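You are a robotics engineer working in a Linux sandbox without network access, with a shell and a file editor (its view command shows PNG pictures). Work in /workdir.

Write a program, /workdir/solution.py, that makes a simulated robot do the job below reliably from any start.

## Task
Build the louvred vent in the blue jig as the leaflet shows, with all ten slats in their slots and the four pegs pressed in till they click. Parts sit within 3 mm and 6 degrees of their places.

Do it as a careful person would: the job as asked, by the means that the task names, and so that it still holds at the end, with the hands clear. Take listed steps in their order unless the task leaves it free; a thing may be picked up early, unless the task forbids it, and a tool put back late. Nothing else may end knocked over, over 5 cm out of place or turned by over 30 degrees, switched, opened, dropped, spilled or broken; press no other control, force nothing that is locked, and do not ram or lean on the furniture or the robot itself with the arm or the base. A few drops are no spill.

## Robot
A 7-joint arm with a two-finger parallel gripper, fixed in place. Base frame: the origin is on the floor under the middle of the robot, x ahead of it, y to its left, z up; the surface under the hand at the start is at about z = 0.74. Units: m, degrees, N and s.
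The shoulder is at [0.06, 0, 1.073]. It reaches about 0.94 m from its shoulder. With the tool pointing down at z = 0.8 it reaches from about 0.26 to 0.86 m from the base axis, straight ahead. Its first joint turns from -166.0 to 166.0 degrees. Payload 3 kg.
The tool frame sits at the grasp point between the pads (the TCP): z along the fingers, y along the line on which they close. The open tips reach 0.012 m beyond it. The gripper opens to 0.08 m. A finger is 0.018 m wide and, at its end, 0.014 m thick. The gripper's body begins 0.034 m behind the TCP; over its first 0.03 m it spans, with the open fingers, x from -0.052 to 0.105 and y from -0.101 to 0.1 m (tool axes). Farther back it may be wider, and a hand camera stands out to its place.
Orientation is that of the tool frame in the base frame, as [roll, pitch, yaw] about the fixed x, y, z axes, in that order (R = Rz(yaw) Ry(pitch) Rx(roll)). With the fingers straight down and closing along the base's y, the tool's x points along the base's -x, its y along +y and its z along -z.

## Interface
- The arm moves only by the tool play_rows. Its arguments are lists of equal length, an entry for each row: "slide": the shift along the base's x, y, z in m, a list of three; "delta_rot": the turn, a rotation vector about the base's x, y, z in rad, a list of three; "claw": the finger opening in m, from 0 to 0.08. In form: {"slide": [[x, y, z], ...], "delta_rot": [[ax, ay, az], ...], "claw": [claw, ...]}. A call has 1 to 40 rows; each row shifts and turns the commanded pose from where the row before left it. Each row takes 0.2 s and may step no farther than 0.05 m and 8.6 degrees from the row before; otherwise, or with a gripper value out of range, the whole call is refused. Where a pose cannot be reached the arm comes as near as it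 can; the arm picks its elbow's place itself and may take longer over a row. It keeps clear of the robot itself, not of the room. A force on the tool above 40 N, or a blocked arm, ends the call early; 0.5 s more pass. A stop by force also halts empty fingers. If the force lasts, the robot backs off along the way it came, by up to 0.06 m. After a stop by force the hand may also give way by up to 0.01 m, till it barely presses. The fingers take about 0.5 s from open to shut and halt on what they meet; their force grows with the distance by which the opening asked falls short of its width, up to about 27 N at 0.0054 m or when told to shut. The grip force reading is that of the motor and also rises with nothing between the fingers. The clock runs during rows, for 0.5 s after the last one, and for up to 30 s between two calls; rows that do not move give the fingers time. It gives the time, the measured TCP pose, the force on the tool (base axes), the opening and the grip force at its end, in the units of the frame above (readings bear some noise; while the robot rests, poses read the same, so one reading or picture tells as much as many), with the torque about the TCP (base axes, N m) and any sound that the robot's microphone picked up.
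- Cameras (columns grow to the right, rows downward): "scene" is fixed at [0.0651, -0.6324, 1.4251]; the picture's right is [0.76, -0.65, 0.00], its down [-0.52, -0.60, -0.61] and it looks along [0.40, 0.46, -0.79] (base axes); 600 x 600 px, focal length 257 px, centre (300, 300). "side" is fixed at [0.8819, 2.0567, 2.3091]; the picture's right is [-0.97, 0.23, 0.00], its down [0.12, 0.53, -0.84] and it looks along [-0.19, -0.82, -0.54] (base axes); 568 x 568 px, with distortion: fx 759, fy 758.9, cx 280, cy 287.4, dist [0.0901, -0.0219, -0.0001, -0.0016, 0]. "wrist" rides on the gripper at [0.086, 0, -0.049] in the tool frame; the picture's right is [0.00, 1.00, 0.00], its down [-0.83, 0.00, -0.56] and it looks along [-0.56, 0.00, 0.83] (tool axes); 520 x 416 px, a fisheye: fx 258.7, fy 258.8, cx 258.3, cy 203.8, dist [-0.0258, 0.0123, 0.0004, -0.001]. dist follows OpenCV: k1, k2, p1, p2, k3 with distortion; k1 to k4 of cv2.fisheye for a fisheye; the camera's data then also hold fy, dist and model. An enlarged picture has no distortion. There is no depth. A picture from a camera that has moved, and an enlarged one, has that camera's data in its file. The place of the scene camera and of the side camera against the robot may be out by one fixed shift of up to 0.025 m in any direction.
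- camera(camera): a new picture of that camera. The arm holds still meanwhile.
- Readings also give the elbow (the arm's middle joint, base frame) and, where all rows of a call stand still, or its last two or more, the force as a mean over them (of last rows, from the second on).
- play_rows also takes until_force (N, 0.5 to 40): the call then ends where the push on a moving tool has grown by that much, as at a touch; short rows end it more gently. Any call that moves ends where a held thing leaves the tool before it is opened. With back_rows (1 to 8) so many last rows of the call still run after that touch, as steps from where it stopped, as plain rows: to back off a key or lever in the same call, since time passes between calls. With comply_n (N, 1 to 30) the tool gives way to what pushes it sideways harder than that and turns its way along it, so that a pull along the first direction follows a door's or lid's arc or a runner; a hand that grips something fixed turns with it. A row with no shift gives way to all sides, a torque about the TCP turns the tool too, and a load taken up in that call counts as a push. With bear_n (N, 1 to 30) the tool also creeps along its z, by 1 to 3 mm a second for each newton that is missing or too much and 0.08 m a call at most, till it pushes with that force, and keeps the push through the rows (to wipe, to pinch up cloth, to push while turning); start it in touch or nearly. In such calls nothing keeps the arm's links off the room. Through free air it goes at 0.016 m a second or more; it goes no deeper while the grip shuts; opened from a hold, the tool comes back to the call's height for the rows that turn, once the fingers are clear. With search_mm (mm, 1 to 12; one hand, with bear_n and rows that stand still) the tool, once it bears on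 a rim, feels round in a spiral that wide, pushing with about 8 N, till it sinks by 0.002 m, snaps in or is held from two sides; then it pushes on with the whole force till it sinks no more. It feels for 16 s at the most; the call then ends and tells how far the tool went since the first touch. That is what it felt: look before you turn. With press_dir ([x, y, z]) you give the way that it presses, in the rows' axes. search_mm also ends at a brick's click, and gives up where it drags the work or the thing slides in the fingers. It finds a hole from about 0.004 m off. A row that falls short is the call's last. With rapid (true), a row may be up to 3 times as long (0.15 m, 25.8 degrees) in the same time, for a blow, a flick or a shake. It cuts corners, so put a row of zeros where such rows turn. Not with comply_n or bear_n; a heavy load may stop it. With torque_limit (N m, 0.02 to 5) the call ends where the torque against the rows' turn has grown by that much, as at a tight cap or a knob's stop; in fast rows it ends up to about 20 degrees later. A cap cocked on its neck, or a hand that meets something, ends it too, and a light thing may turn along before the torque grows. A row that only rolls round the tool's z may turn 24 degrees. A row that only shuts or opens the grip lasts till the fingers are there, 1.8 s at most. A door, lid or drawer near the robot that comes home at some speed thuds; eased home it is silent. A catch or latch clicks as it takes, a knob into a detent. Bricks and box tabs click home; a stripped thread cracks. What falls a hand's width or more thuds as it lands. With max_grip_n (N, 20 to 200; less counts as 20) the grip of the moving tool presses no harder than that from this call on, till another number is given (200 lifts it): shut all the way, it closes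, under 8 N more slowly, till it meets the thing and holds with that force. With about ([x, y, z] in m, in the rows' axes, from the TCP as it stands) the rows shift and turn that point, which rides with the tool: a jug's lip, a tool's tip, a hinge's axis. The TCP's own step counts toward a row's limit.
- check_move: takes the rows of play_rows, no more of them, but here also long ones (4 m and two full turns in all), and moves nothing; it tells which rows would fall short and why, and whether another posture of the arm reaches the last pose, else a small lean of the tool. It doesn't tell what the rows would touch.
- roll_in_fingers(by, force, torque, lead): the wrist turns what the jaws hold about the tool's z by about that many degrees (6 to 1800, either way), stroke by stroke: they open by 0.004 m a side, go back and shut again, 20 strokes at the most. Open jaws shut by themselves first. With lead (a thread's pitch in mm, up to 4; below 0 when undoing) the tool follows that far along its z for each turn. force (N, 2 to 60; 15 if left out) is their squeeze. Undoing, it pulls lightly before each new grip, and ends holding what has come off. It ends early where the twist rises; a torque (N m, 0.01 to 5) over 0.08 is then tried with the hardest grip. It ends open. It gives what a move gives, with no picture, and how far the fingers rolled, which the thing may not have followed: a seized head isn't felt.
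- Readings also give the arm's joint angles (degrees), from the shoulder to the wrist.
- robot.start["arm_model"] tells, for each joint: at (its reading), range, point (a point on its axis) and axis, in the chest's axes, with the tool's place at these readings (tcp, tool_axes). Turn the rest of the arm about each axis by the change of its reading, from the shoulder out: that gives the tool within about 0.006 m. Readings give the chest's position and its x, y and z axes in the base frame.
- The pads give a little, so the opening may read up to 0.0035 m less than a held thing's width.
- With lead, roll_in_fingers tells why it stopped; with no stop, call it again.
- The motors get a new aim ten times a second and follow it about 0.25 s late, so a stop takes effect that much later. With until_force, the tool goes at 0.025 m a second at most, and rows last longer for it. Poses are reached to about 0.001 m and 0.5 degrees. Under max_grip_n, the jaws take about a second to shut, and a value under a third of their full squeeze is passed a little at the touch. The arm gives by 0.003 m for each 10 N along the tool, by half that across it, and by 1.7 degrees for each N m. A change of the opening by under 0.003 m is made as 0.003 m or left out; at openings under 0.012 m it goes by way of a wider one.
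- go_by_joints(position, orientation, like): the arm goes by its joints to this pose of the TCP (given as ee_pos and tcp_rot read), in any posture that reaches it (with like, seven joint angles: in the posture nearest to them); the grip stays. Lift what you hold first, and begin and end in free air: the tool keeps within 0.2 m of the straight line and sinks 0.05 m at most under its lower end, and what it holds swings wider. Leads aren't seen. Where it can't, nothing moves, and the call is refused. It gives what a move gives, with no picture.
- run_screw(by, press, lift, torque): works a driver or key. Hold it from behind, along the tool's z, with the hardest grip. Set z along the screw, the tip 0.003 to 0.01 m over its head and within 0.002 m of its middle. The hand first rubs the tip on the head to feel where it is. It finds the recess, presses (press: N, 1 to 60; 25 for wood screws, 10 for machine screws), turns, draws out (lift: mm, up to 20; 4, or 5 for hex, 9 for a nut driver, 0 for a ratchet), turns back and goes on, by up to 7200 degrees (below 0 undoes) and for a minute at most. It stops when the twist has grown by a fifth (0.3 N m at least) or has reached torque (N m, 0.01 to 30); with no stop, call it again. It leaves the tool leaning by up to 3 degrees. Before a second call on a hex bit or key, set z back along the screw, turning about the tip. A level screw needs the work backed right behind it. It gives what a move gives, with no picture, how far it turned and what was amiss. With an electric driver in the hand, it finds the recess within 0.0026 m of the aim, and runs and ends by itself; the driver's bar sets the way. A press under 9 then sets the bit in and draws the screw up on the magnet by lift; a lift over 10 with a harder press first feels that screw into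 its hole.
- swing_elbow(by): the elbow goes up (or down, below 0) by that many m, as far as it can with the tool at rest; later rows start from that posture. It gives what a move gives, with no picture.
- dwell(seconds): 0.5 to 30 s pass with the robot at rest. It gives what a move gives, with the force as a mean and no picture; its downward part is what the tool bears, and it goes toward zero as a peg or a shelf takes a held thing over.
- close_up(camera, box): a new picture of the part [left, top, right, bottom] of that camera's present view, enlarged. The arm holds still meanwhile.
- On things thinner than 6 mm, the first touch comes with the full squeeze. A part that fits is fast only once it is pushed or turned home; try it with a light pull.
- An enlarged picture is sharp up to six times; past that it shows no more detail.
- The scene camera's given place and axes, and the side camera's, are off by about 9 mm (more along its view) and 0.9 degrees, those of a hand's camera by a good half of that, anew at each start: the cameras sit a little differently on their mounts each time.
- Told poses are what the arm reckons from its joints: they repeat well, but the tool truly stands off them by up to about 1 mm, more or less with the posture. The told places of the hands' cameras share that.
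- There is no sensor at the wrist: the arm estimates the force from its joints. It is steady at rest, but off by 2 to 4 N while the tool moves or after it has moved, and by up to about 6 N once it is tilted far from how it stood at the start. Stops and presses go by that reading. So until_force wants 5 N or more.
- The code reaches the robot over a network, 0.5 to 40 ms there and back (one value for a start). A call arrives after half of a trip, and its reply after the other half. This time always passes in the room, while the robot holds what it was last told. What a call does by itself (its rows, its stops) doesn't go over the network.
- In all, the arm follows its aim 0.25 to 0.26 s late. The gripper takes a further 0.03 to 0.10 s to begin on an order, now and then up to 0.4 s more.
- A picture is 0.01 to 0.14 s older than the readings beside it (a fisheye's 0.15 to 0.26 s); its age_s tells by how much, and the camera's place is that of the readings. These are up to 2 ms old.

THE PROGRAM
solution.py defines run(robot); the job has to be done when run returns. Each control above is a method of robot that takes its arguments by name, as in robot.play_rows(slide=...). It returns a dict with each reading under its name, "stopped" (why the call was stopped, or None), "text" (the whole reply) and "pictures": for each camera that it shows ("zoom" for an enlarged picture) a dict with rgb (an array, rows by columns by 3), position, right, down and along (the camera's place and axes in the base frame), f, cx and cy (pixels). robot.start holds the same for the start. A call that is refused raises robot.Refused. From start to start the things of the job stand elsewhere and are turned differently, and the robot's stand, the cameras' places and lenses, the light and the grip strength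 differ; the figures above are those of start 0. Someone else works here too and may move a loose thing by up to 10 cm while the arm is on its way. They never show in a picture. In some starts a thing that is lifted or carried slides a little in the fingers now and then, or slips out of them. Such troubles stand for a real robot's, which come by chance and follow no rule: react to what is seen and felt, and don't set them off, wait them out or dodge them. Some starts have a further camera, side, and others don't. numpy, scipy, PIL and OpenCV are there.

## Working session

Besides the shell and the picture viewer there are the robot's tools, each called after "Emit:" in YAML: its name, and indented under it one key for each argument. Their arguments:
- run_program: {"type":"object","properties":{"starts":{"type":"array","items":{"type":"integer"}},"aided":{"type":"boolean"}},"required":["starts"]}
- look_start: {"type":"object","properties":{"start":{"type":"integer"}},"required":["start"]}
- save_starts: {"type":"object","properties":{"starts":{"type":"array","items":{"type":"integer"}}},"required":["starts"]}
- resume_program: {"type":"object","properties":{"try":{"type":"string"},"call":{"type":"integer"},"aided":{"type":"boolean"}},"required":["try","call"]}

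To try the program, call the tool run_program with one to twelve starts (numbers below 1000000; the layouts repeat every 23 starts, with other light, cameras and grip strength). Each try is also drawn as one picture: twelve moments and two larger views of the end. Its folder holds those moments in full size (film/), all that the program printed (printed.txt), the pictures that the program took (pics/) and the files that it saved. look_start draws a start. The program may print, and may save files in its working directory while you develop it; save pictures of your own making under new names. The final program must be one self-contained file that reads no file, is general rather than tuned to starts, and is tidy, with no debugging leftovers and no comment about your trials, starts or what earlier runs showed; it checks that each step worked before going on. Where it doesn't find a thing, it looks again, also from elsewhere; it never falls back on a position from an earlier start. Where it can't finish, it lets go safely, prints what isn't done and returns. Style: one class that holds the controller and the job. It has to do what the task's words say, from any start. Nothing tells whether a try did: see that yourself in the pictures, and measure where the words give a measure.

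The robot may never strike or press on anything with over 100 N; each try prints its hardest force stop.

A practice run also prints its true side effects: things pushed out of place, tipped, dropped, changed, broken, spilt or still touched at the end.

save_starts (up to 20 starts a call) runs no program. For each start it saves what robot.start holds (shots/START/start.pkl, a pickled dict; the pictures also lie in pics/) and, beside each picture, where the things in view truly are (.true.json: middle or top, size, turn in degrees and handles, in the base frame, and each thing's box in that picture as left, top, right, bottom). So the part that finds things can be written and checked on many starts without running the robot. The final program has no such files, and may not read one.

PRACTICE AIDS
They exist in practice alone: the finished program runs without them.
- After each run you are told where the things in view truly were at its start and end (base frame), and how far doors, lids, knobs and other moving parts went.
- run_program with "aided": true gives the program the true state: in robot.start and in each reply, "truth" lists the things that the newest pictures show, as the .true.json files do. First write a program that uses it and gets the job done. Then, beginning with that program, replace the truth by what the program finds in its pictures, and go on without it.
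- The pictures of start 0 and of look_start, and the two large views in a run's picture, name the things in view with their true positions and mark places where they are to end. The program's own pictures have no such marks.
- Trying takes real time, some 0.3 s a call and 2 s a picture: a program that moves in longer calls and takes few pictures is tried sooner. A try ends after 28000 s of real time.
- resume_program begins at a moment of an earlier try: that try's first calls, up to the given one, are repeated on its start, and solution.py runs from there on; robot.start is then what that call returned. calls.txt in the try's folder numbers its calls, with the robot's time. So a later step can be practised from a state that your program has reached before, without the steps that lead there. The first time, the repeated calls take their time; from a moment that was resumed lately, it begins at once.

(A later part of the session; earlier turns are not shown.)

```bash
cd /workdir && wc -l src/* dev/* && cat src/a_head.py src/b_shapes.py
```

```text
  101 src/a_head.py
  214 src/b_shapes.py
  244 src/c_vision.py
  227 src/d_arm.py
  199 src/e_look.py
  346 src/f_job.py
   27 dev/ba.py
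   50 dev/base.py
    4 dev/build.sh
   11 dev/ed.py
    1 dev/h0.npy
   33 dev/h_hand.py
   46 dev/h_log.py
   11 dev/h_survey.py
   14 dev/h_t.py
   68 dev/meas.py
   11 dev/mont.py
   34 dev/off.py
 1641 total
"""Builds the louvred vent in the blue jig: stiles, rails, slats, cover strips, pegs.

Everything is found with the wrist camera, by fitting models of the parts to the edges in
its pictures. Lengths are in mm and angles in degrees; a pose is a 4 x 4 matrix. The jig's
frame has its origin on the middle of the base plate, x along the stiles to the robot's
right and y away from the robot.
"""
from functools import cache
from itertools import product
from types import SimpleNamespace as Item

import cv2
import numpy as np
from scipy.optimize import least_squares
from scipy.spatial import ConvexHull
from scipy.spatial.transform import Rotation

# ---------------------------------------------------------------- poses


def shift(x=0.0, y=0.0, z=0.0):
    pose = np.eye(4)
    pose[:3, 3] = x, y, z
    return pose


def posed(rotation, place=(0, 0, 0)):
    pose = shift(*place)
    pose[:3, :3] = rotation
    return pose


def turn(axis, degrees):
    return posed(Rotation.from_euler(axis, degrees, degrees=True).as_matrix())


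def twist(vector):
    """The pose given by a shift and a rotation vector (rad)."""
    return posed(Rotation.from_rotvec(vector[3:]).as_matrix(), vector[:3])


def inverse(pose):
    return posed(pose[:3, :3].T, -pose[:3, :3].T @ pose[:3, 3])


def carry(pose, points):
    return np.asarray(points, float) @ pose[:3, :3].T + pose[:3, 3]


def rotvec(pose):
    return Rotation.from_matrix(pose[:3, :3]).as_rotvec()


def apart(first, second):
    """Distance and angle between two poses."""
    angle = np.linalg.norm(rotvec(inverse(first) @ second))
    return np.linalg.norm(first[:3, 3] - second[:3, 3]), np.degrees(angle)


def bearing(vector):
    return np.degrees(np.arctan2(vector[1], vector[0]))


def wrap(degrees, period=360.0):
    return (degrees + period / 2) % period - period / 2


def unit(vectors):
    return vectors / np.maximum(np.linalg.norm(vectors, axis=-1, keepdims=True), 1e-12)


def box(pose, low, high):
    """A box as one array: three columns of axes, its middle and its half sizes."""
    low, high = np.array(low, float), np.array(high, float)
    return np.c_[pose[:3, :3], carry(pose, (low + high) / 2), np.abs(high - low) / 2]


def carry_boxes(poses, boxes):
    """The boxes at every pose; each pose may have a set of its own."""
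    poses = np.array(poses)
    moved = np.array(boxes) + np.zeros((len(poses), 1, 1, 1))
    moved[..., :4] = poses[:, None, :3, :3] @ moved[..., :4]
    moved[..., 3] += poses[:, None, :3, 3]
    return moved


def gaps(boxes, others, enough=40.0):
    """How far each box keeps from all the others at least; below zero where they overlap."""
    result = np.full(boxes.shape[:-2], enough)
    for other in others:
        axes = other[:, :3].T @ boxes[..., :3]
        middle = (boxes[..., 3] - other[:, 3]) @ other[:, :3]
        near = (np.abs(middle) - other[:, 4] - (np.abs(axes) @ boxes[..., 4:])[..., 0]).max(-1) < result
        own = axes[near].transpose(0, 2, 1)
        fixed = np.broadcast_to(np.eye(3), own.shape)
        lines = np.hstack([own, fixed, unit(np.cross(own[:, None], fixed[:, :, None]).reshape(-1, 9, 3) + 1e-9)])
        spread = np.abs(lines) @ other[:, 4:] + np.abs(lines @ axes[near]) @ boxes[near][..., 4:]
        result[near] = np.minimum(result[near], (np.abs(lines @ middle[near][..., None]) - spread).max((1, 2)))
    return result


# ---------------------------------------------------------------- models of the parts

JIG_THICKNESS = 8.8
STILE_Y, RAIL_X, FRAME_TOP, STRIP_TOP = 80.0, 168.0, 40.0, 52.0
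SLOT_LEAN = 40.0
SLOT_X = 28.0 * (np.arange(10) - 4.5)  # middles of the slots, half way up a stile
SLAT_HALF = np.array([74.5, 3.0, 18.0])
RACK_PITCH, RACK_FLOOR, RACK_TOP = 32.65, 12.0, 22.0
PEG_PROFILE = ((-44, 2.5), (-38, 4.0), (0, 4.0)), ((0, 8.0), (12, 8.0), (16, 4.2))
FINGER_TIP = 12.0
DOWN = posed(np.diag([-1.0, 1.0, -1.0]))  # fingers down, camera looking towards +x
PAD = shift(z=-3.4)  # the tool's place from the middle of its pads


def rectangle(x0, x1, y0, y1, z):
    return np.array([[x0, y0, z], [x1, y0, z], [x1, y1, z], [x0, y1, z]], float)


def cuboid(x0, x1, y0, y1, z0, z1):
    return np.vstack([rectangle(x0, x1, y0, y1, z0), rectangle(x0, x1, y0, y1, z1)])


def ring(x, y, z, radius, corners=16):
    angle = np.arange(corners) * 2 * np.pi / corners
    return np.c_[x + radius * np.cos(angle), y + radius * np.sin(angle), np.full(corners, z)]


def level(corners, z):
    return np.c_[np.array(corners, float), np.full(len(corners), z)]


def chain(corners, closed=True):
    corners = np.array(corners, float)
    return list(zip(corners, np.roll(corners, -1, 0)))[:None if closed else -1]


def cage(bottom, top):
    return chain(bottom) + chain(top) + list(zip(bottom, top))


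def beads(start, end, step):
    count = max(1, int(np.linalg.norm(end - start) / step))
    return start + (np.arange(count)[:, None] + 0.5) / count * (end - start)


def make_shape(colour, solids, creases=(), step=2.0):
    """A body made of convex solids. Its outline is told by colour, its creases by shade.

    `rims` holds points on the solids' edges, with the edge's direction and the normals of
    the two faces; `creases` holds points and directions.
    """
    planes, rims = [], []
    for corners in solids:
        hull = ConvexHull(corners)
        planes.append(np.unique(hull.equations.round(6), axis=0))
        for face, others in enumerate(hull.neighbors):
            for k, other in enumerate(others):
                normals = hull.equations[[face, other], :3]
                if face < other and normals[0] @ normals[1] < 0.9999:
                    a, b = corners[np.delete(hull.simplices[face], k)]
                    rims += [[point, unit(b - a), *normals] for point in beads(a, b, step)]
    lines = [[point, unit(b - a)] for a, b in creases for point in beads(a, b, step)]
    corners = np.vstack(solids)
    low, high = corners.min(0), corners.max(0)
    casing = np.c_[np.vstack([np.eye(3), -np.eye(3)]), np.r_[-high, low]]
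    return Item(colour=colour, solids=solids, planes=planes, casing=casing, corners=corners, low=low, high=high,
                rims=np.array(rims), creases=np.array(lines).reshape(-1, 2, 3))


def jig_shape():
    solids = [cuboid(-219.7, 219.7, -117.6, 117.6, -JIG_THICKNESS, 0)]
    creases = chain(solids[0][4:]) + chain(rectangle(-132.2, 132.2, -61.5, 61.5, 5))
    for mirror in ((1, 1, 1), (1, -1, 1), (-1, 1, 1), (-1, -1, 1)):
        for x0, x1, y0, y1 in ((100, 170, 95.6, 115), (198.9, 217.1, 65, 95)):
            foot = cuboid(x0, x1, y0, y1, 0, 9) * mirror
            top = rectangle(x0 + 2.8, x1 - 2.8, y0 + 2.8, y1 - 2.8, 14) * mirror
            solids.append(np.vstack([foot, top]))
            creases += chain(foot[:4]) + chain(top)
        creases += chain(ring(208.3, 29.9, 0.2, 4) * mirror)
    return make_shape("blue", solids, creases, step=4.0)


def stile_shape(side):
    """The near stile (side 1) has its slots towards +y; the far one is its mirror image."""
    slope = np.tan(np.radians(SLOT_LEAN))
    back = [(-150.55, -15), (150.55, -15), (153.9, 5), (-153.9, 5)]
    solids = [cuboid(-198, 198, -15, 15, 0, 5.7), np.vstack([level(back, 0), level(back, 40)])]
    creases = chain(level(back[:2], 40), False)
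    for end in ((1, 1, 1), (-1, 1, 1)):
        horn = [(180.45, 15), (198, 15), (198, -15), (185.45, -15)]
        socket = [(180.45, 15), (155.55, 15), (150.55, -15), (185.45, -15)]
        solids += [np.vstack([level(horn, 0), level(horn, 40)]) * end, cuboid(149, 198, -15, 15, 0, 19.9) * end]
        floor, top = level(socket, 19.9) * end, level(socket, 40) * end
        creases += chain(level(horn, 40) * end) + chain(floor) + list(zip(floor, top)) + [(top[1], top[2])]
        creases += chain(ring(RAIL_X, 0, 19.9, 4.4) * end)
    left = [(-155.55, 5.7), (-155.55, 40)]
    for x in [*SLOT_X, None]:
        right = [(155.55, 5.7), (155.55, 40)] if x is None else \
            [(x - 4.7 - 14.3 * slope, 5.7), (x - 4.7 + 17 * slope, 37), (x + 10.6, 40)]
        solids.append(np.array([(p, y, z) for p, z in left + right for y in (4.5, 15)]))
        creases += chain([(left[-1][0], 15, 40), (right[-1][0], 15, 40)], False)
        if x is not None:
            creases += chain([(x + 10.6, 15, 40), (x + 10.6, 5, 40), (x + 19, 5, 40)], False)
            left = [(x + 4.7 - 14.3 * slope, 5.7), (x + 4.7 + 17.5 * slope, 37.5), (x + 22.8, 40)]
            for wall in (left, right):
                creases += chain([(p, 15, z) for p, z in wall[:2]], False)
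    mirror = np.array([1, side, 1])
    return make_shape("orange", [s * mirror for s in solids], [(a * mirror, b * mirror) for a, b in creases])


def rail_shape():
    body = cuboid(-64.8, 64.8, -18, 18, 0, 39.7)
    solids, creases = [body], chain(body[4:])[::2] + list(zip(body[:4], body[4:]))
    for end in (1, -1):
        tail = [(64.8 * end, 12), (95 * end, 16.95), (95 * end, -16.95), (64.8 * end, -12)]
        solids.append(np.vstack([level(tail, 21), level(tail, 39.7)]))
        creases += chain(level(tail, 39.7), False) + chain(ring(STILE_Y * end, 0, 39.7, 4.35))
    return make_shape("orange", solids, creases)


def drilled_shape(colour, length, width, height, hole_x):
    body = cuboid(-length / 2, length / 2, -width / 2, width / 2, 0, height)
    holes = chain(ring(hole_x, 0, height, 4.5)) + chain(ring(-hole_x, 0, height, 4.5))
    return make_shape(colour, [body], chain(body[4:]) + holes)


def slat_shape():
    x, y, z = SLAT_HALF
    return make_shape("straw", [np.vstack([cuboid(-x, x, -y, y, 2 - z, z - 2), cuboid(-x, x, -1.5, 1.5, -z, z)])],
                      step=1.0)


def peg_shape():
    """Stands on its point, with the origin under its head."""
    return make_shape("brown", [np.vstack([ring(0, 0, z, r, 24) for z, r in part]) for part in PEG_PROFILE], step=1.0)


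def finger_shape(side):
    """One finger, with its pad's face at y = 0."""
    pad = cuboid(-10, 10, -0.5, 15, -11, 13)
    shank = np.vstack([rectangle(-10, 10, 6, 17, -8), rectangle(-12, 12, 15, 28, -27)])
    return make_shape(None, [s * (1, side, 1) for s in (pad, shank, cuboid(-12, 12, 3, 28, -45, -24))], step=6.0)


@cache
def hand_boxes(opening):
    """The hand, its camera and the wrist, in the tool's frame."""
    parts = [((-21, -93, -45), (21, 93, -34)), ((-21, -101, -100), (21, 101, -41)), ((-32, -70, -100), (32, 70, -62)),
             ((-52, -16, -84), (0, 16, -42)), ((66, -16, -85), (106, 16, -40)), ((0, -9, -100), (106, 9, -62)),
             ((-60, -85, -150), (60, 85, -100)), ((-50, -50, -265), (50, 50, -150))]
    for side in (1, -1):
        parts += [((-x, side * opening / 2, top), (x, side * (opening / 2 + thickness), tip))
                  for x, thickness, top, tip in ((9, 14, -6, 12), (10, 20, -14, -6), (11, 27, -34, -14))]
    return [box(np.eye(4), *part) for part in parts]


def bounds(kind, pose):
    return box(pose, SHAPES[kind].low, SHAPES[kind].high)


SHAPES = {"jig": jig_shape(), "near stile": stile_shape(1), "far stile": stile_shape(-1), "rail": rail_shape(),
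          "strip": drilled_shape("orange", 396, 30, 12, RAIL_X), "block": drilled_shape("tan", 84, 40, 36, 22),
          "rack": make_shape(None, [cuboid(-56, 56, -86, 86, 0, RACK_TOP)]), "slat": slat_shape(), "peg": peg_shape(),
          "leaflet": make_shape("white", [cuboid(-225, 225, -4, 150, 0, 345)])}
FINGERS = {side: finger_shape(side) for side in (1, -1)}
STOCK = {"near stile": 1, "far stile": 1, "strip": 2, "rail": 2, "slat": 10, "block": 2, "peg": 4}
RESTS = {"slat": shift(z=RACK_FLOOR + SLAT_HALF[2]), "peg": shift(14, 0, 7.95) @ turn("y", 84)}

# ---------------------------------------------------------------- grasps


def bar_grasp(kind, x, overlap, spare, flip, pitch, roll=0):
    """Across a long part, `x` from its middle, with the tips `overlap` past its top edge."""
    _, half, top = SHAPES[kind].high
    side, lean = np.sign(roll), np.radians(abs(roll))
    width = (2 * half + overlap * np.sin(lean)) / np.cos(lean)
    pose = shift(x, 0, top) @ turn("z", flip) @ DOWN @ shift(0, -side * half) @ turn("x", roll) \
        @ shift(0, side * width / 2, overlap - FINGER_TIP) @ turn("y", pitch)
    return Item(pose=pose, width=width, opening=round(width + spare), lifts=abs(x) <= 40,
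                cost=abs(x) / 3 + abs(pitch) / 4 + abs(roll) - 3 * min(overlap, 14) - overlap / 8 - spare / 4)


def peg_grasp(x, y, height, width, spare, heading, pitch):
    """From above, `x` along the lying peg from its middle, with the tips `height` over the bench."""
    pose = shift(x, y, height + 8.6 + abs(pitch) / 8) @ turn("z", heading) @ DOWN @ turn("y", pitch) @ PAD
    return Item(pose=inverse(RESTS["peg"]) @ pose, width=width, opening=width + spare, lifts=True,
                cost=abs(width - 16) / 2 + abs(y) + height + abs(pitch) / 4 - spare / 4)


@cache
def grasps(kind, makeshift=False):
    """The ways to take a part: for building it in, or makeshift ones for moving it on the bench."""
    flips = (0, 180)
    overlaps = {"strip": (9, 6.5, 2.6), "slat": (12,)}.get(kind, (22, 14))
    if kind == "peg" and makeshift:
        ways = [peg_grasp(*way) for ways in (
            product([21], [0], (1, 4.5), [16], (14, 5), flips, (0, 25)),
            product((2, -10, -20), [0], [0.8], [8], (14, 5), flips, (0, 25)),
            product([0], (0, 5, -5), [0.8], [60], (12, 5), (90, -90), (0, 25))) for way in ways]
    elif kind == "peg":  # half of the quarter turn that sets it upright is made before the fingers shut
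        ways = [Item(pose=shift(-4.5, 0, 7) @ DOWN @ turn("y", -lean) @ PAD, width=16, opening=16 + spare, lifts=True,
                     cost=abs(lean - 50) / 2 - spare / 4) for lean, spare in product((44, 50, 56), (14, 6))]
    elif kind == "slat":
        ways = [bar_grasp(kind, *way) for way in product([0], overlaps, [11], flips, (0, 15, 30))]
    elif makeshift:
        places = (0, 40, -40) if kind == "rail" else (0, 40, -40, 90, -90, 135, -135)
        ways = [bar_grasp(kind, *way) for way in product(places, overlaps, (16, 6), flips, (0, 24))]
        ways += [bar_grasp(kind, *way) for way in product(places, [6], [10], flips, (0, 16, 32), (12, -12, 21, -21, 29, -29))]
    else:
        ways = [bar_grasp(kind, *way) for way in product((0, 20, -20, 40, -40), overlaps, (16, 6), flips, (0, 12, 24, 32))]
    hands = carry_boxes([way.pose for way in ways], [hand_boxes(way.opening) for way in ways])
    return [way for way, gap in zip(ways, gaps(hands, [bounds(kind, np.eye(4))]).min(1)) if gap > 1.5]
```

```bash
cd /workdir && cat src/c_vision.py
```

```text
# ---------------------------------------------------------------- pictures

JIG_HUE = np.array([-0.41, -0.28])  # taken from the bench's


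def pixels(view, points):
    local = carry(inverse(view.pose), points)
    return view.focal * local[..., :2] / np.maximum(local[..., 2:], 1.0) + view.centre


def sample(image, places):
    places = places.astype(np.float32)
    return cv2.remap(image, places[..., 0], places[..., 1], cv2.INTER_LINEAR, borderMode=cv2.BORDER_REPLICATE)


def hues(rgb):
    """Colour without brightness: log(R / G) and log(G / B)."""
    return -np.diff(np.log(rgb + 3.0), axis=-1)


def guess_bench_hue(hue):
    """The bench's hue under this light: the one that is as common as the jig's beside it."""
    edges = np.arange(-0.6, 0.8, 0.01)
    counts = cv2.GaussianBlur(np.histogram2d(*hue.reshape(-1, 2).T, edges)[0], (0, 0), 2)
    counts *= 1 + np.roll(counts, (-100 * JIG_HUE).round().astype(int), (0, 1))
    return edges[list(np.unravel_index(counts.argmax(), counts.shape))] + 0.005


def colour_masks(hue):
    """How well each pixel's hue, taken from the bench's, suits each kind of thing."""
    def ramp(values, none, full):
        return ((values - none) / (full - none)).clip(0, 1).astype(np.float32)

    red, warm = hue[..., 0], hue[..., 1]
    green = warm - red
    return {"blue": ramp(red, -0.25, -0.35),
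            "white": ramp(red, -0.11, -0.16) * ramp(red, -0.32, -0.27),
            "orange": ramp(red, 0.03, 0.09) * ramp(green, 0.26, 0.16),
            "brown": ramp(red, 0.04, 0.1) * ramp(green, 0.04, -0.02),
            "straw": ramp(green, 0.1, 0.2) * ramp(warm, -0.1, 0.05),
            "tan": ramp(green, 0.06, 0.13) * ramp(warm, -0.08, 0.0)}


def hidden(points, eye, shape):
    """Which points the shape hides from the eye (all in the shape's frame)."""
    def behind(planes, which):
        near = planes[:, :3] @ points[which].T + planes[:, 3:] + 0.05
        drop = near - (planes[:, :3] @ eye[:, None] + planes[:, 3:] + 0.05) + 1e-9
        crossing = near / drop
        return np.where(drop > 0, crossing, 0).max(0).clip(0) < np.where(drop > 0, 1, crossing).min(0).clip(max=1)

    doubtful, result = behind(shape.casing, ...), np.zeros(len(points), bool)
    for planes in shape.planes:
        if doubtful.any():
            result[doubtful] = behind(planes, doubtful)
            doubtful &= ~result
    return result


def model_edges(view, shape, pose, outline, covers=()):
    """The visible points of the outline or the creases, their pixels and the normals there."""
    eye = carry(inverse(pose), view.pose[:3, 3])
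    rows = shape.rims if outline else shape.creases
    if outline:
        facing = np.einsum("ijk,ik->ij", rows[:, 2:], eye - rows[:, 0]) > 0
        rows = rows[facing[:, 0] != facing[:, 1]]
    at = pixels(view, carry(pose, rows[:, 0]))
    rows = rows[((at > 4) & (at < np.array(view.image.shape[1::-1]) - 5)).all(1)]
    across = unit(np.cross(rows[:, 1], eye - rows[:, 0]))
    if outline:
        across *= np.sign(np.einsum("ij,ij->i", across, rows[:, 2] + rows[:, 3]))[:, None]
        behind = rows[:, 0] + 0.4 * across
        seen = ~hidden(behind + 500 * unit(behind - eye), eye, shape)
    else:
        seen = ~hidden(rows[:, 0], eye, shape)
    for cover, place in [*view.fingers, *covers]:
        into = inverse(place) @ pose
        seen[seen] = ~hidden(carry(into, rows[seen, 0]), carry(into, eye), cover)
    points, along, across = rows[seen, 0], rows[seen, 1], across[seen]
    at, ahead, beside = (pixels(view, carry(pose, points + 0.1 * step)) for step in (0, along, across))
    normals = unit(ahead - at)[:, ::-1] * (1, -1)
    return points, at, normals * np.sign(np.einsum("ij,ij->i", normals, beside - at))[:, None]


def match_edges(view, shape, pose, outline, reach, covers=()):
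    """Looks for the picture's edges within `reach` mm of the model's."""
    points, at, normals = model_edges(view, shape, pose, outline, covers)
    if not len(points):
        return None
    scale = view.focal / carry(inverse(view.pose) @ pose, points)[:, 2].clip(20)
    span = np.clip(reach * scale, 2.0, 70.0)
    steps = np.arange(-np.ceil(span.max()) - 4, np.ceil(span.max()) + 5)
    line = at[:, None] + normals[:, None] * steps[:, None]
    sideways = [offset * (normals[:, None, ::-1] * (1, -1)) for offset in (-1.5, 0, 1.5)]
    profile = sum(sample(view.image, line + offset) for offset in sideways) / 3
    slope = np.linalg.norm(profile[:, 2:] - profile[:, :-2], axis=2) / 2
    before, here, after, steps = slope[:, 1:-3], slope[:, 2:-2], slope[:, 3:-1], steps[3:-3]
    worth = here / (here + 6) * (here >= before) * (here > after) * (here > 1.5) * (np.abs(steps) <= span[:, None])
    if outline:
        likeness = sum(sample(view.masks[shape.colour], line + offset) for offset in sideways) / 3
        worth = np.sqrt(worth) * (likeness[:, :-6] - likeness[:, 6:]).clip(0)
    best = np.arange(len(at)), (worth * np.exp(-0.5 * (steps / span[:, None]) ** 2)).argmax(1)
    bend = np.minimum(before[best] - 2 * here[best] + after[best], -1e-6)
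    offset = steps[best[1]] + (0.5 * (before[best] - after[best]) / bend).clip(-0.5, 0.5)
    return Item(view=view, points=points, normals=normals, found=at + normals * offset[:, None], span=span,
                weight=np.where(worth[best] > 0.15, worth[best], 0.0))


def misses(match, pose):
    """How many pixels the found edges lie off the model's."""
    return np.einsum("ij,ij->i", pixels(match.view, carry(pose, match.points)) - match.found, match.normals)


def fit_pose(views, shape, pose, slack, reaches, covers=(), pivot=None):
    """Moves the pose till the model's edges lie on the pictures'.

    `slack` tells how far the pose is expected to be off along and about the axes of `pivot`, else its own.
    Returns the pose and the share of the model's edges that the pictures bear out.
    """
    stiffness = 1 / np.maximum(np.r_[slack[:3], np.radians(slack[3:])], 1e-7) ** 2
    nudges = np.diag([1e-2] * 3 + [1e-4] * 3)
    pivot = pose if pivot is None else pivot
    offset, change, matches = inverse(pivot) @ pose, np.zeros(6), []
    for reach in reaches:
        kinds = (True, False) if reach <= 2.5 and len(shape.creases) else (True,)
        matches = [match_edges(view, shape, pivot @ twist(change) @ offset, kind, reach, covers)
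                   for view in views for kind in kinds]
        matches = [match for match in matches if match]
        if not matches:
            return pose, 0.0
        weight, span = (np.concatenate([getattr(m, key) for m in matches]) for key in ("weight", "span"))
        for tolerance in (0.8, 0.4, 0.25, 0.25):
            errors = [np.concatenate([misses(m, pivot @ twist(change + nudge) @ offset) for m in matches])
                      for nudge in (0, *nudges)]
            slopes = (np.array(errors[1:]) - errors[0]) / nudges.diagonal()[:, None]
            trust = slopes * weight / (1 + (errors[0] / (tolerance * span)) ** 2) ** 2 / span
            change -= np.linalg.solve(trust @ slopes.T + np.diag(stiffness), trust @ errors[0] + stiffness * change)
    pose = pivot @ twist(change) @ offset
    agree = np.concatenate([(np.abs(misses(m, pose)) < 0.5 * m.span) & (m.weight > 0) for m in matches])
    return pose, agree.mean() * min(1.0, len(agree) / 30)


def fit_resting(views, shape, pose, reach, covers=()):
    """Like fit_pose, for a thing that can only have slid and turned on a level surface."""
    reaches = [r for r in (16, 8, 4, 2, 1) if r <= reach]
    return fit_pose(views, shape, pose, (reach, reach, 0, 0, 0, reach), reaches, covers, shift(*pose[:3, 3]))


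def slot_score(views, shape, pose, covers=()):
    """How strongly the pictures show a stile's slots where the pose puts them."""
    matches = [match for view in views if (match := match_edges(view, shape, pose, False, 1.5, covers))]
    scores = [(match.weight * np.exp(-(2 * misses(match, pose) / match.span) ** 2))
              [(np.abs(match.points[:, 0]) < 150) & ((np.abs(match.points[:, 1]) < 14.9) | (match.points[:, 2] < 39))]
              for match in matches]
    return np.concatenate([*scores, [0.0]]).mean()


def nearest_views(views, shape, pose, count=3):
    """The views that show most of the shape, and from nearest by."""
    def worth(view):
        at = pixels(view, carry(pose, shape.corners))
        inside = ((at > 0) & (at < view.image.shape[1::-1])).all(1).mean()
        return inside - np.linalg.norm(view.pose[:3, 3] - pose[:3, 3]) / 500

    return sorted(views, key=worth)[-count:]


def bodies(things):
    return [(SHAPES[thing.kind], thing.pose) for thing in things]


def silhouette(view, covers, grow=0):
    """The pixels that bodies, given as (shape, pose), cover."""
    mask = np.zeros(view.image.shape[:2], np.uint8)
    for shape, pose in covers:
        for corners in shape.solids:
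            if carry(inverse(view.pose) @ pose, corners)[:, 2].max() > 10:
                at = pixels(view, carry(pose, corners)).clip(-2e4, 2e4).round().astype(np.int32)
                cv2.fillConvexPoly(mask, cv2.convexHull(at), 1)
    return cv2.dilate(mask, np.ones((2 * grow + 1, 2 * grow + 1))) > 0


def plan_view(view, image, frame, half, step):
    """The image as seen from straight above, on the frame's xy plane, and where it is valid."""
    x, y = np.meshgrid(np.arange(-half[0], half[0] + 1e-6, step), np.arange(-half[1], half[1] + 1e-6, step))
    at = pixels(view, carry(frame, np.stack([x, y, 0 * x], -1)))
    valid = ((at >= 8) & (at <= np.array(image.shape[1::-1]) - 9)).all(-1)
    return sample(image, at.clip(-1e4, 1e4)), valid


def colour_plan(views, colour, frame, heights, half, step, covers=()):
    """Where the views agree that the colour is, at each of the heights over the frame."""
    total, count = 0, 0
    for view in views:
        free = ~silhouette(view, [*view.fingers, *covers], 2)
        layers = np.dstack([view.masks[colour] * free, free]).astype(np.float32)
        plans = [plan_view(view, layers, frame @ shift(z=z), half, step) for z in heights]
        total += np.array([plan[..., 0] * valid for plan, valid in plans])
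        count += np.array([plan[..., 1] * valid for plan, valid in plans])
    return ((total / np.maximum(count, 1)).min(0) ** 2).astype(np.float32)


def likely_places(plan, shape, rest, half, step, count):
    """The poses on the plan at which the shape, lying as `rest` says, matches it best."""
    outlines = [carry(rest, corners) for corners in shape.solids]
    reach = np.linalg.norm(np.vstack(outlines)[:, :2], axis=1).max()
    size, rim = int(reach / step) + 6, np.ones((7, 7))
    best, angles, stencils = np.zeros(plan.shape, np.float32), np.zeros(plan.shape), {}
    for angle in np.arange(0, 180 if reach > 40 else 360, 450 / max(reach, 45)):
        stencil = stencils[angle] = np.zeros((2 * size + 1, 2 * size + 1), np.float32)
        for corners in outlines:
            at = (carry(turn("z", angle), corners)[:, :2] / step + size).round().astype(np.int32)
            cv2.fillConvexPoly(stencil, cv2.convexHull(at), 1)
        border = cv2.dilate(stencil, rim) - stencil
        score = cv2.filter2D(plan, -1, stencil / stencil.sum() - 0.7 * border / border.sum())
        angles[score > best] = angle
        best = np.maximum(best, score)
    found = []
    y, x = np.indices(plan.shape) * step - np.array(half)[::-1, None, None]
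    corners = np.vstack(outlines)[:, :2]
    while len(found) < count and best.max() > 0.2:
        peak = np.unravel_index(best.argmax(), best.shape)
        pose = shift(x[peak], y[peak]) @ turn("z", angles[peak])
        found.append((pose, best[peak]))
        local = carry(inverse(pose), np.dstack([x, y, 0 * x]))[..., :2]
        best[(np.abs(local) < 0.6 * np.ptp(corners, axis=0) + 12).all(-1)] = 0
    return found


def blobs(mask, half, step, least):
    """The points (mm) of each patch in a plan view that covers at least `least` square mm."""
    count, labels, stats, _ = cv2.connectedComponentsWithStats(mask.astype(np.uint8), connectivity=4)
    return [(np.argwhere(labels == k)[:, ::-1] * step - half).astype(np.float32)
            for k in range(1, count) if stats[k, cv2.CC_STAT_AREA] * step ** 2 >= least]


def oblong(points):
    """Pose, length and width of the smallest rectangle round the points."""
    middle, (length, width), angle = cv2.minAreaRect(points)
    if length < width:
        length, width, angle = width, length, angle + 90
    return shift(*middle) @ turn("z", angle), length, width
```

```bash
cd /workdir && cat src/d_arm.py
```

```text
# ---------------------------------------------------------------- the robot

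BENCH_GUESS = 740.0
BENCH_MIDDLE, BENCH_HALF = np.array([0, 70]), np.array([640, 300])  # the part that is searched, in the jig's frame
HOVER = 55.0
UP = np.array([0.0, 0.0, 1.0])
TRIES = np.vstack([(0, 0), ring(0, 0, 0, 1, 6)[:, :2], ring(0, 0, 0, 2, 10)[:, :2], (0, 0)])
SHOULDER = np.array([60.0, 0.0])
CAMERA_MOUNT = shift(86, 0, -49) @ turn("y", -34.175) @ turn("z", 90)


def line(start, end, step=25.0):
    """Poses on the straight way between two of the same attitude."""
    way = end[:3, 3] - start[:3, 3]
    count = int(np.ceil(np.linalg.norm(way) / step - 1e-3))
    return [shift(*way * (k + 1) / count) @ start for k in range(count)]


def heading_and_lean(tool):
    """Splits the tool's attitude into a turn about the vertical and a lean."""
    attitude = tool @ DOWN
    x, y, z, w = Rotation.from_matrix(attitude[:3, :3]).as_quat()
    heading = np.degrees(2 * np.arctan2(z, w))
    return heading, rotvec(turn("z", -heading) @ attitude)


class VentBuilder:
    """The controller and the job."""

    def __init__(self, robot):
        self.robot = robot
        self.start = self.reading = robot.start
        self.lens = robot.start["pictures"]["wrist"]
        self.aim = self.tool
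        self.opening = 80.0
        self.mount = CAMERA_MOUNT
        self.bench = BENCH_GUESS
        self.jig = None
        self.bench_hue = None
        self.things = []  # the loose things and the parts that are built in
        self.fixtures = []  # boxes
        self.held = None
        self.snapped = False

    # ------------------------------------------------------------ kinematics

    @property
    def tool(self):
        attitude = Rotation.from_euler("xyz", self.reading["tcp_rot"], degrees=True)
        return posed(attitude.as_matrix(), 1000 * np.array(self.reading["ee_pos"]))

    @property
    def width(self):
        return 1000 * self.reading["gripper_width"]

    @property
    def joints(self):
        return np.array(self.reading["joint angles"], float)

    def arm_chain(self, joints):
        """The tool's poses, the Jacobians and the joints' places (m, rad) for rows of joint angles."""
        model = self.start["arm_model"]
        rotation = np.tile(np.array(self.start["chest axes"], float).T, (len(joints), 1, 1))
        origin = np.tile(np.array(self.start["chest position"], float), (len(joints), 1))
        axes, points = [], []
        for k, (axis, point) in enumerate(zip(unit(np.array(model["axis"])), np.array(model["point"]))):
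            axes.append(rotation @ axis)
            points.append(rotation @ point + origin)
            angles = np.radians(joints[:, k] - model["at"][k])
            rotation = rotation @ Rotation.from_rotvec(angles[:, None] * axis).as_matrix()
            origin = points[-1] - rotation @ point
        place = rotation @ np.array(model["tcp"]) + origin
        columns = [np.hstack([np.cross(axis, place - point), axis]) for axis, point in zip(axes, points)]
        return rotation @ np.array(model["tool_axes"]).T, place, np.stack(columns, -1), np.stack(points, 1)

    def postures(self, tools):
        """Elbow-up joint angles for tool poses, and the room (degrees) they leave to the limits."""
        tools = np.array(tools)
        low, high = np.array(self.start["arm_model"]["range"], float).T
        low[3] = 38.0  # the arm is at full stretch
        joints = np.tile([0.0, 10, 0, 120, 0, 55, 0], (len(tools), 1))
        joints[:, 0] = bearing([tools[:, 0, 3] - 60, tools[:, 1, 3]])
        middle = (low[6] + high[6]) / 2
        joints[:, 6] = middle + wrap(joints[:, 0] - [heading_and_lean(tool)[0] for tool in tools] - middle)
        for step in range(40):
            rotation, place, jacobian, _ = self.arm_chain(joints)
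            error = np.hstack([tools[:, :3, 3] / 1000 - place,
                               Rotation.from_matrix(tools[:, :3, :3] @ rotation.transpose(0, 2, 1)).as_rotvec()])
            wish = 0.3 * ((low + 20 - joints).clip(0) - (joints - high + 20).clip(0))
            wish[:, 2] -= 0.1 * joints[:, 2]
            wish = np.radians(wish)[..., None] * (step < 32)
            back = jacobian.transpose(0, 2, 1)
            move = wish + back @ np.linalg.solve(jacobian @ back + 1e-4 * np.eye(6), error[..., None] - jacobian @ wish)
            move = np.degrees(move[..., 0])
            joints = (joints + move / np.maximum(1, np.abs(move).max(1, keepdims=True) / 20)).clip(low, high)
        room = np.minimum(joints - low, high - joints).min(1)
        return joints, np.where(np.abs(error).max(1) < 2e-3, room, -1.0)

    def obstacles(self, skip=None, finished=False):
        """Boxes round all that stands on the bench now, or will once the frame is finished; the bench comes first."""
        things = [thing for thing in self.things if thing is not skip and thing is not self.held]
        boxes = [box(shift(z=self.bench), (-2000, -2000, -400), (2000, 2000, 0)), *self.fixtures]
        if finished:
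            things = [thing for thing in things if thing.kind in ("peg", "block", "rack", "leaflet")]
            boxes.append(box(self.jig, (-199, -96, 0), (199, 96, STRIP_TOP)))
        return boxes + [bounds(thing.kind, thing.pose) for thing in things]

    def assess(self, tools, openings=None, obstacles=None):
        """For each tool pose: the joints, their room, and the gap that arm, hand and load keep to things."""
        joints, room = self.postures(tools)
        if openings is None:
            parts = hand_boxes(round(self.opening)) + ([bounds(self.held.kind, self.held.grip)] if self.held else [])
        else:
            parts = [hand_boxes(opening) for opening in openings]
        points = 1000 * self.arm_chain(joints)[3]
        along = unit(points[:, 3] - points[:, 4])
        across = unit(np.cross(along, points[:, 6] - points[:, 4]))
        forearm = np.stack([along, across, np.cross(along, across), points[:, 4] + 125 * along,
                            np.tile((175, 75, 55), (len(joints), 1))], -1)
        boxes = np.hstack([carry_boxes(tools, parts), forearm[:, None]])
        return joints, room, gaps(boxes, obstacles or self.obstacles()).min(1)

    def rate(self, pairs, obstacles, least_room=0.0, least_gap=0.3):
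        """What it costs to come down to each (part's pose, grasp); infinite where it can't be done."""
        if not pairs:
            return np.zeros(0)
        tools = [shift(z=height) @ pose @ grasp.pose for pose, grasp in pairs for height in (0, HOVER)]
        _, room, gap = self.assess(tools, [grasp.opening for _, grasp in pairs for _ in range(2)], obstacles)
        room, gap = room.reshape(-1, 2).min(1), gap.reshape(-1, 2).min(1)
        return np.where((room >= least_room) & (gap >= least_gap),
                        20 / (room.clip(0) + 1) - room.clip(max=20) / 4 - 2 * gap.clip(max=4) - gap / 10, np.inf)

    # ------------------------------------------------------------ moving

    def follow(self, path, pace=35.0, spin=7.0, rest=0, **options):
        """Moves through the poses at `pace` mm and `spin` degrees a row; False if it ends early."""
        rows, last = [], self.aim
        for pose in path:
            distance, angle = apart(last, pose)
            count = int(max(1, np.ceil(distance / pace), np.ceil(angle / spin)))
            rows += [np.r_[(pose[:3, 3] - last[:3, 3]) / 1000, rotvec(pose @ inverse(last))] / count] * count
            last = pose
        rows = np.array(rows + [np.zeros(6)] * rest)
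        for first in range(0, len(rows), 40):
            part = rows[first:first + 40]
            self.reading = self.robot.play_rows(slide=part[:, :3].tolist(), delta_rot=part[:, 3:].tolist(),
                                                claw=[self.opening / 1000] * len(part), **options)
            self.snapped |= any(sound in self.reading["text"].partition("heard:")[2] for sound in ("snap", "click"))
            if self.held and self.width < self.held.width - 4:
                self.aim = self.tool
                raise InterruptedError(f"the {self.held.kind} slipped out of the fingers")
            if self.reading["stopped"] or "out of reach" in self.reading["text"]:
                self.aim = self.tool
                return False
        self.aim = last
        return True

    def route(self, start, goal, start_joints, goal_joints):
        """Poses on an arc round the robot, with the wrist turning the way that its range allows."""
        (heading, lean), (last_heading, last_lean) = heading_and_lean(start), heading_and_lean(goal)
        ends = [np.array([bearing(p[:3, 3] - (60, 0, 0)), np.hypot(p[0, 3] - 60, p[1, 3]), p[2, 3]])
                for p in (start, goal)]
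        expected = ends[1][0] - ends[0][0] - (goal_joints[6] - start_joints[6])
        swing = expected + wrap(last_heading - heading - expected)
        count = int(max(apart(start, goal)[0] / 28, np.hypot(swing, np.degrees(np.linalg.norm(last_lean - lean))) / 6)) + 1
        path = []
        for share in np.arange(1, count + 1) / count:
            angle, radius, height = ends[0] + share * (ends[1] - ends[0])
            place = carry(shift(60, 0, height) @ turn("z", angle), (radius, 0, 0))
            attitude = turn("z", heading + share * swing) @ twist(np.r_[0, 0, 0, lean + share * (last_lean - lean)])
            path.append(shift(*place) @ attitude @ DOWN)
        return path

    def travel(self, goal):
        """Goes to the pose by the lowest way that is in reach and clear of everything."""
        (posture, joints), (room, _), end_gaps = self.assess([self.aim, goal])
        if room >= 0 and end_gaps[0] > 35 and np.abs(posture - self.joints).max() > 25:
            attitude = Rotation.from_matrix(self.aim[:3, :3]).as_euler("xyz", degrees=True)
            note("posture", self.joints, posture)
            self.reading = self.robot.go_by_joints(position=(self.aim[:3, 3] / 1000).tolist(),
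                                                   orientation=attitude.tolist(), like=posture.tolist())
        best = -np.inf, None
        for height, radius in ((0, 900), (130, 900), (190, 700), (260, 560), (400, 560), (190, 400)):
            ends = [self.aim.copy(), goal.copy()]
            for end in ends:
                end[2, 3] = max(end[2, 3], self.bench + min(height, 130))
            tops = [end.copy() for end in ends]
            for top in tops:
                out = top[:2, 3] - SHOULDER
                top[:2, 3] = SHOULDER + unit(out) * np.clip(np.linalg.norm(out), 330 * (radius < 900), radius)
                top[2, 3] = max(top[2, 3], self.bench + height)
            path = [*line(self.aim, ends[0]), *line(ends[0], tops[0]), *self.route(*tops, self.joints, joints),
                    *line(tops[1], ends[1]), *line(ends[1], goal)]
            _, room, gap = self.assess(path)
            places = np.array(path)[:, :3, 3]
            wanted = np.min([end_gap - 2 + 0.2 * np.linalg.norm(places - end[:3, 3], axis=1)
                             for end, end_gap in zip((self.aim, goal), end_gaps)], 0).clip(max=25)
            worth = min(0, (gap - wanted).min()) - 10 * (room.min() < 0)
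            if worth > best[0]:
                best = worth, path
            if worth == 0:
                break
        return best[0] > -22 and self.follow(best[1], rest=2)

    def go(self, goal):
        if not self.travel(goal):
            raise InterruptedError("the arm did not get where it was to go")

    def settle(self, goal):
        """Works off most of what the arm falls short of the pose."""
        for _ in range(3):
            miss = goal[:3, 3] - self.tool[:3, 3]
            if np.abs(miss).max() < 0.3:
                break
            self.follow([shift(*0.6 * miss) @ self.aim], rest=1)

    def glide(self, goal, **options):
        """A straight move that keeps the correction made so far."""
        return self.follow([posed(goal[:3, :3], self.aim[:3, 3] + goal[:3, 3] - self.tool[:3, 3])], **options)

    def rise(self, height, pace=12.0):
        self.follow([shift(z=height) @ self.aim], pace=pace, rest=1)

    def set_jaws(self, opening):
        self.opening = opening
        self.follow([], rest=4)
```

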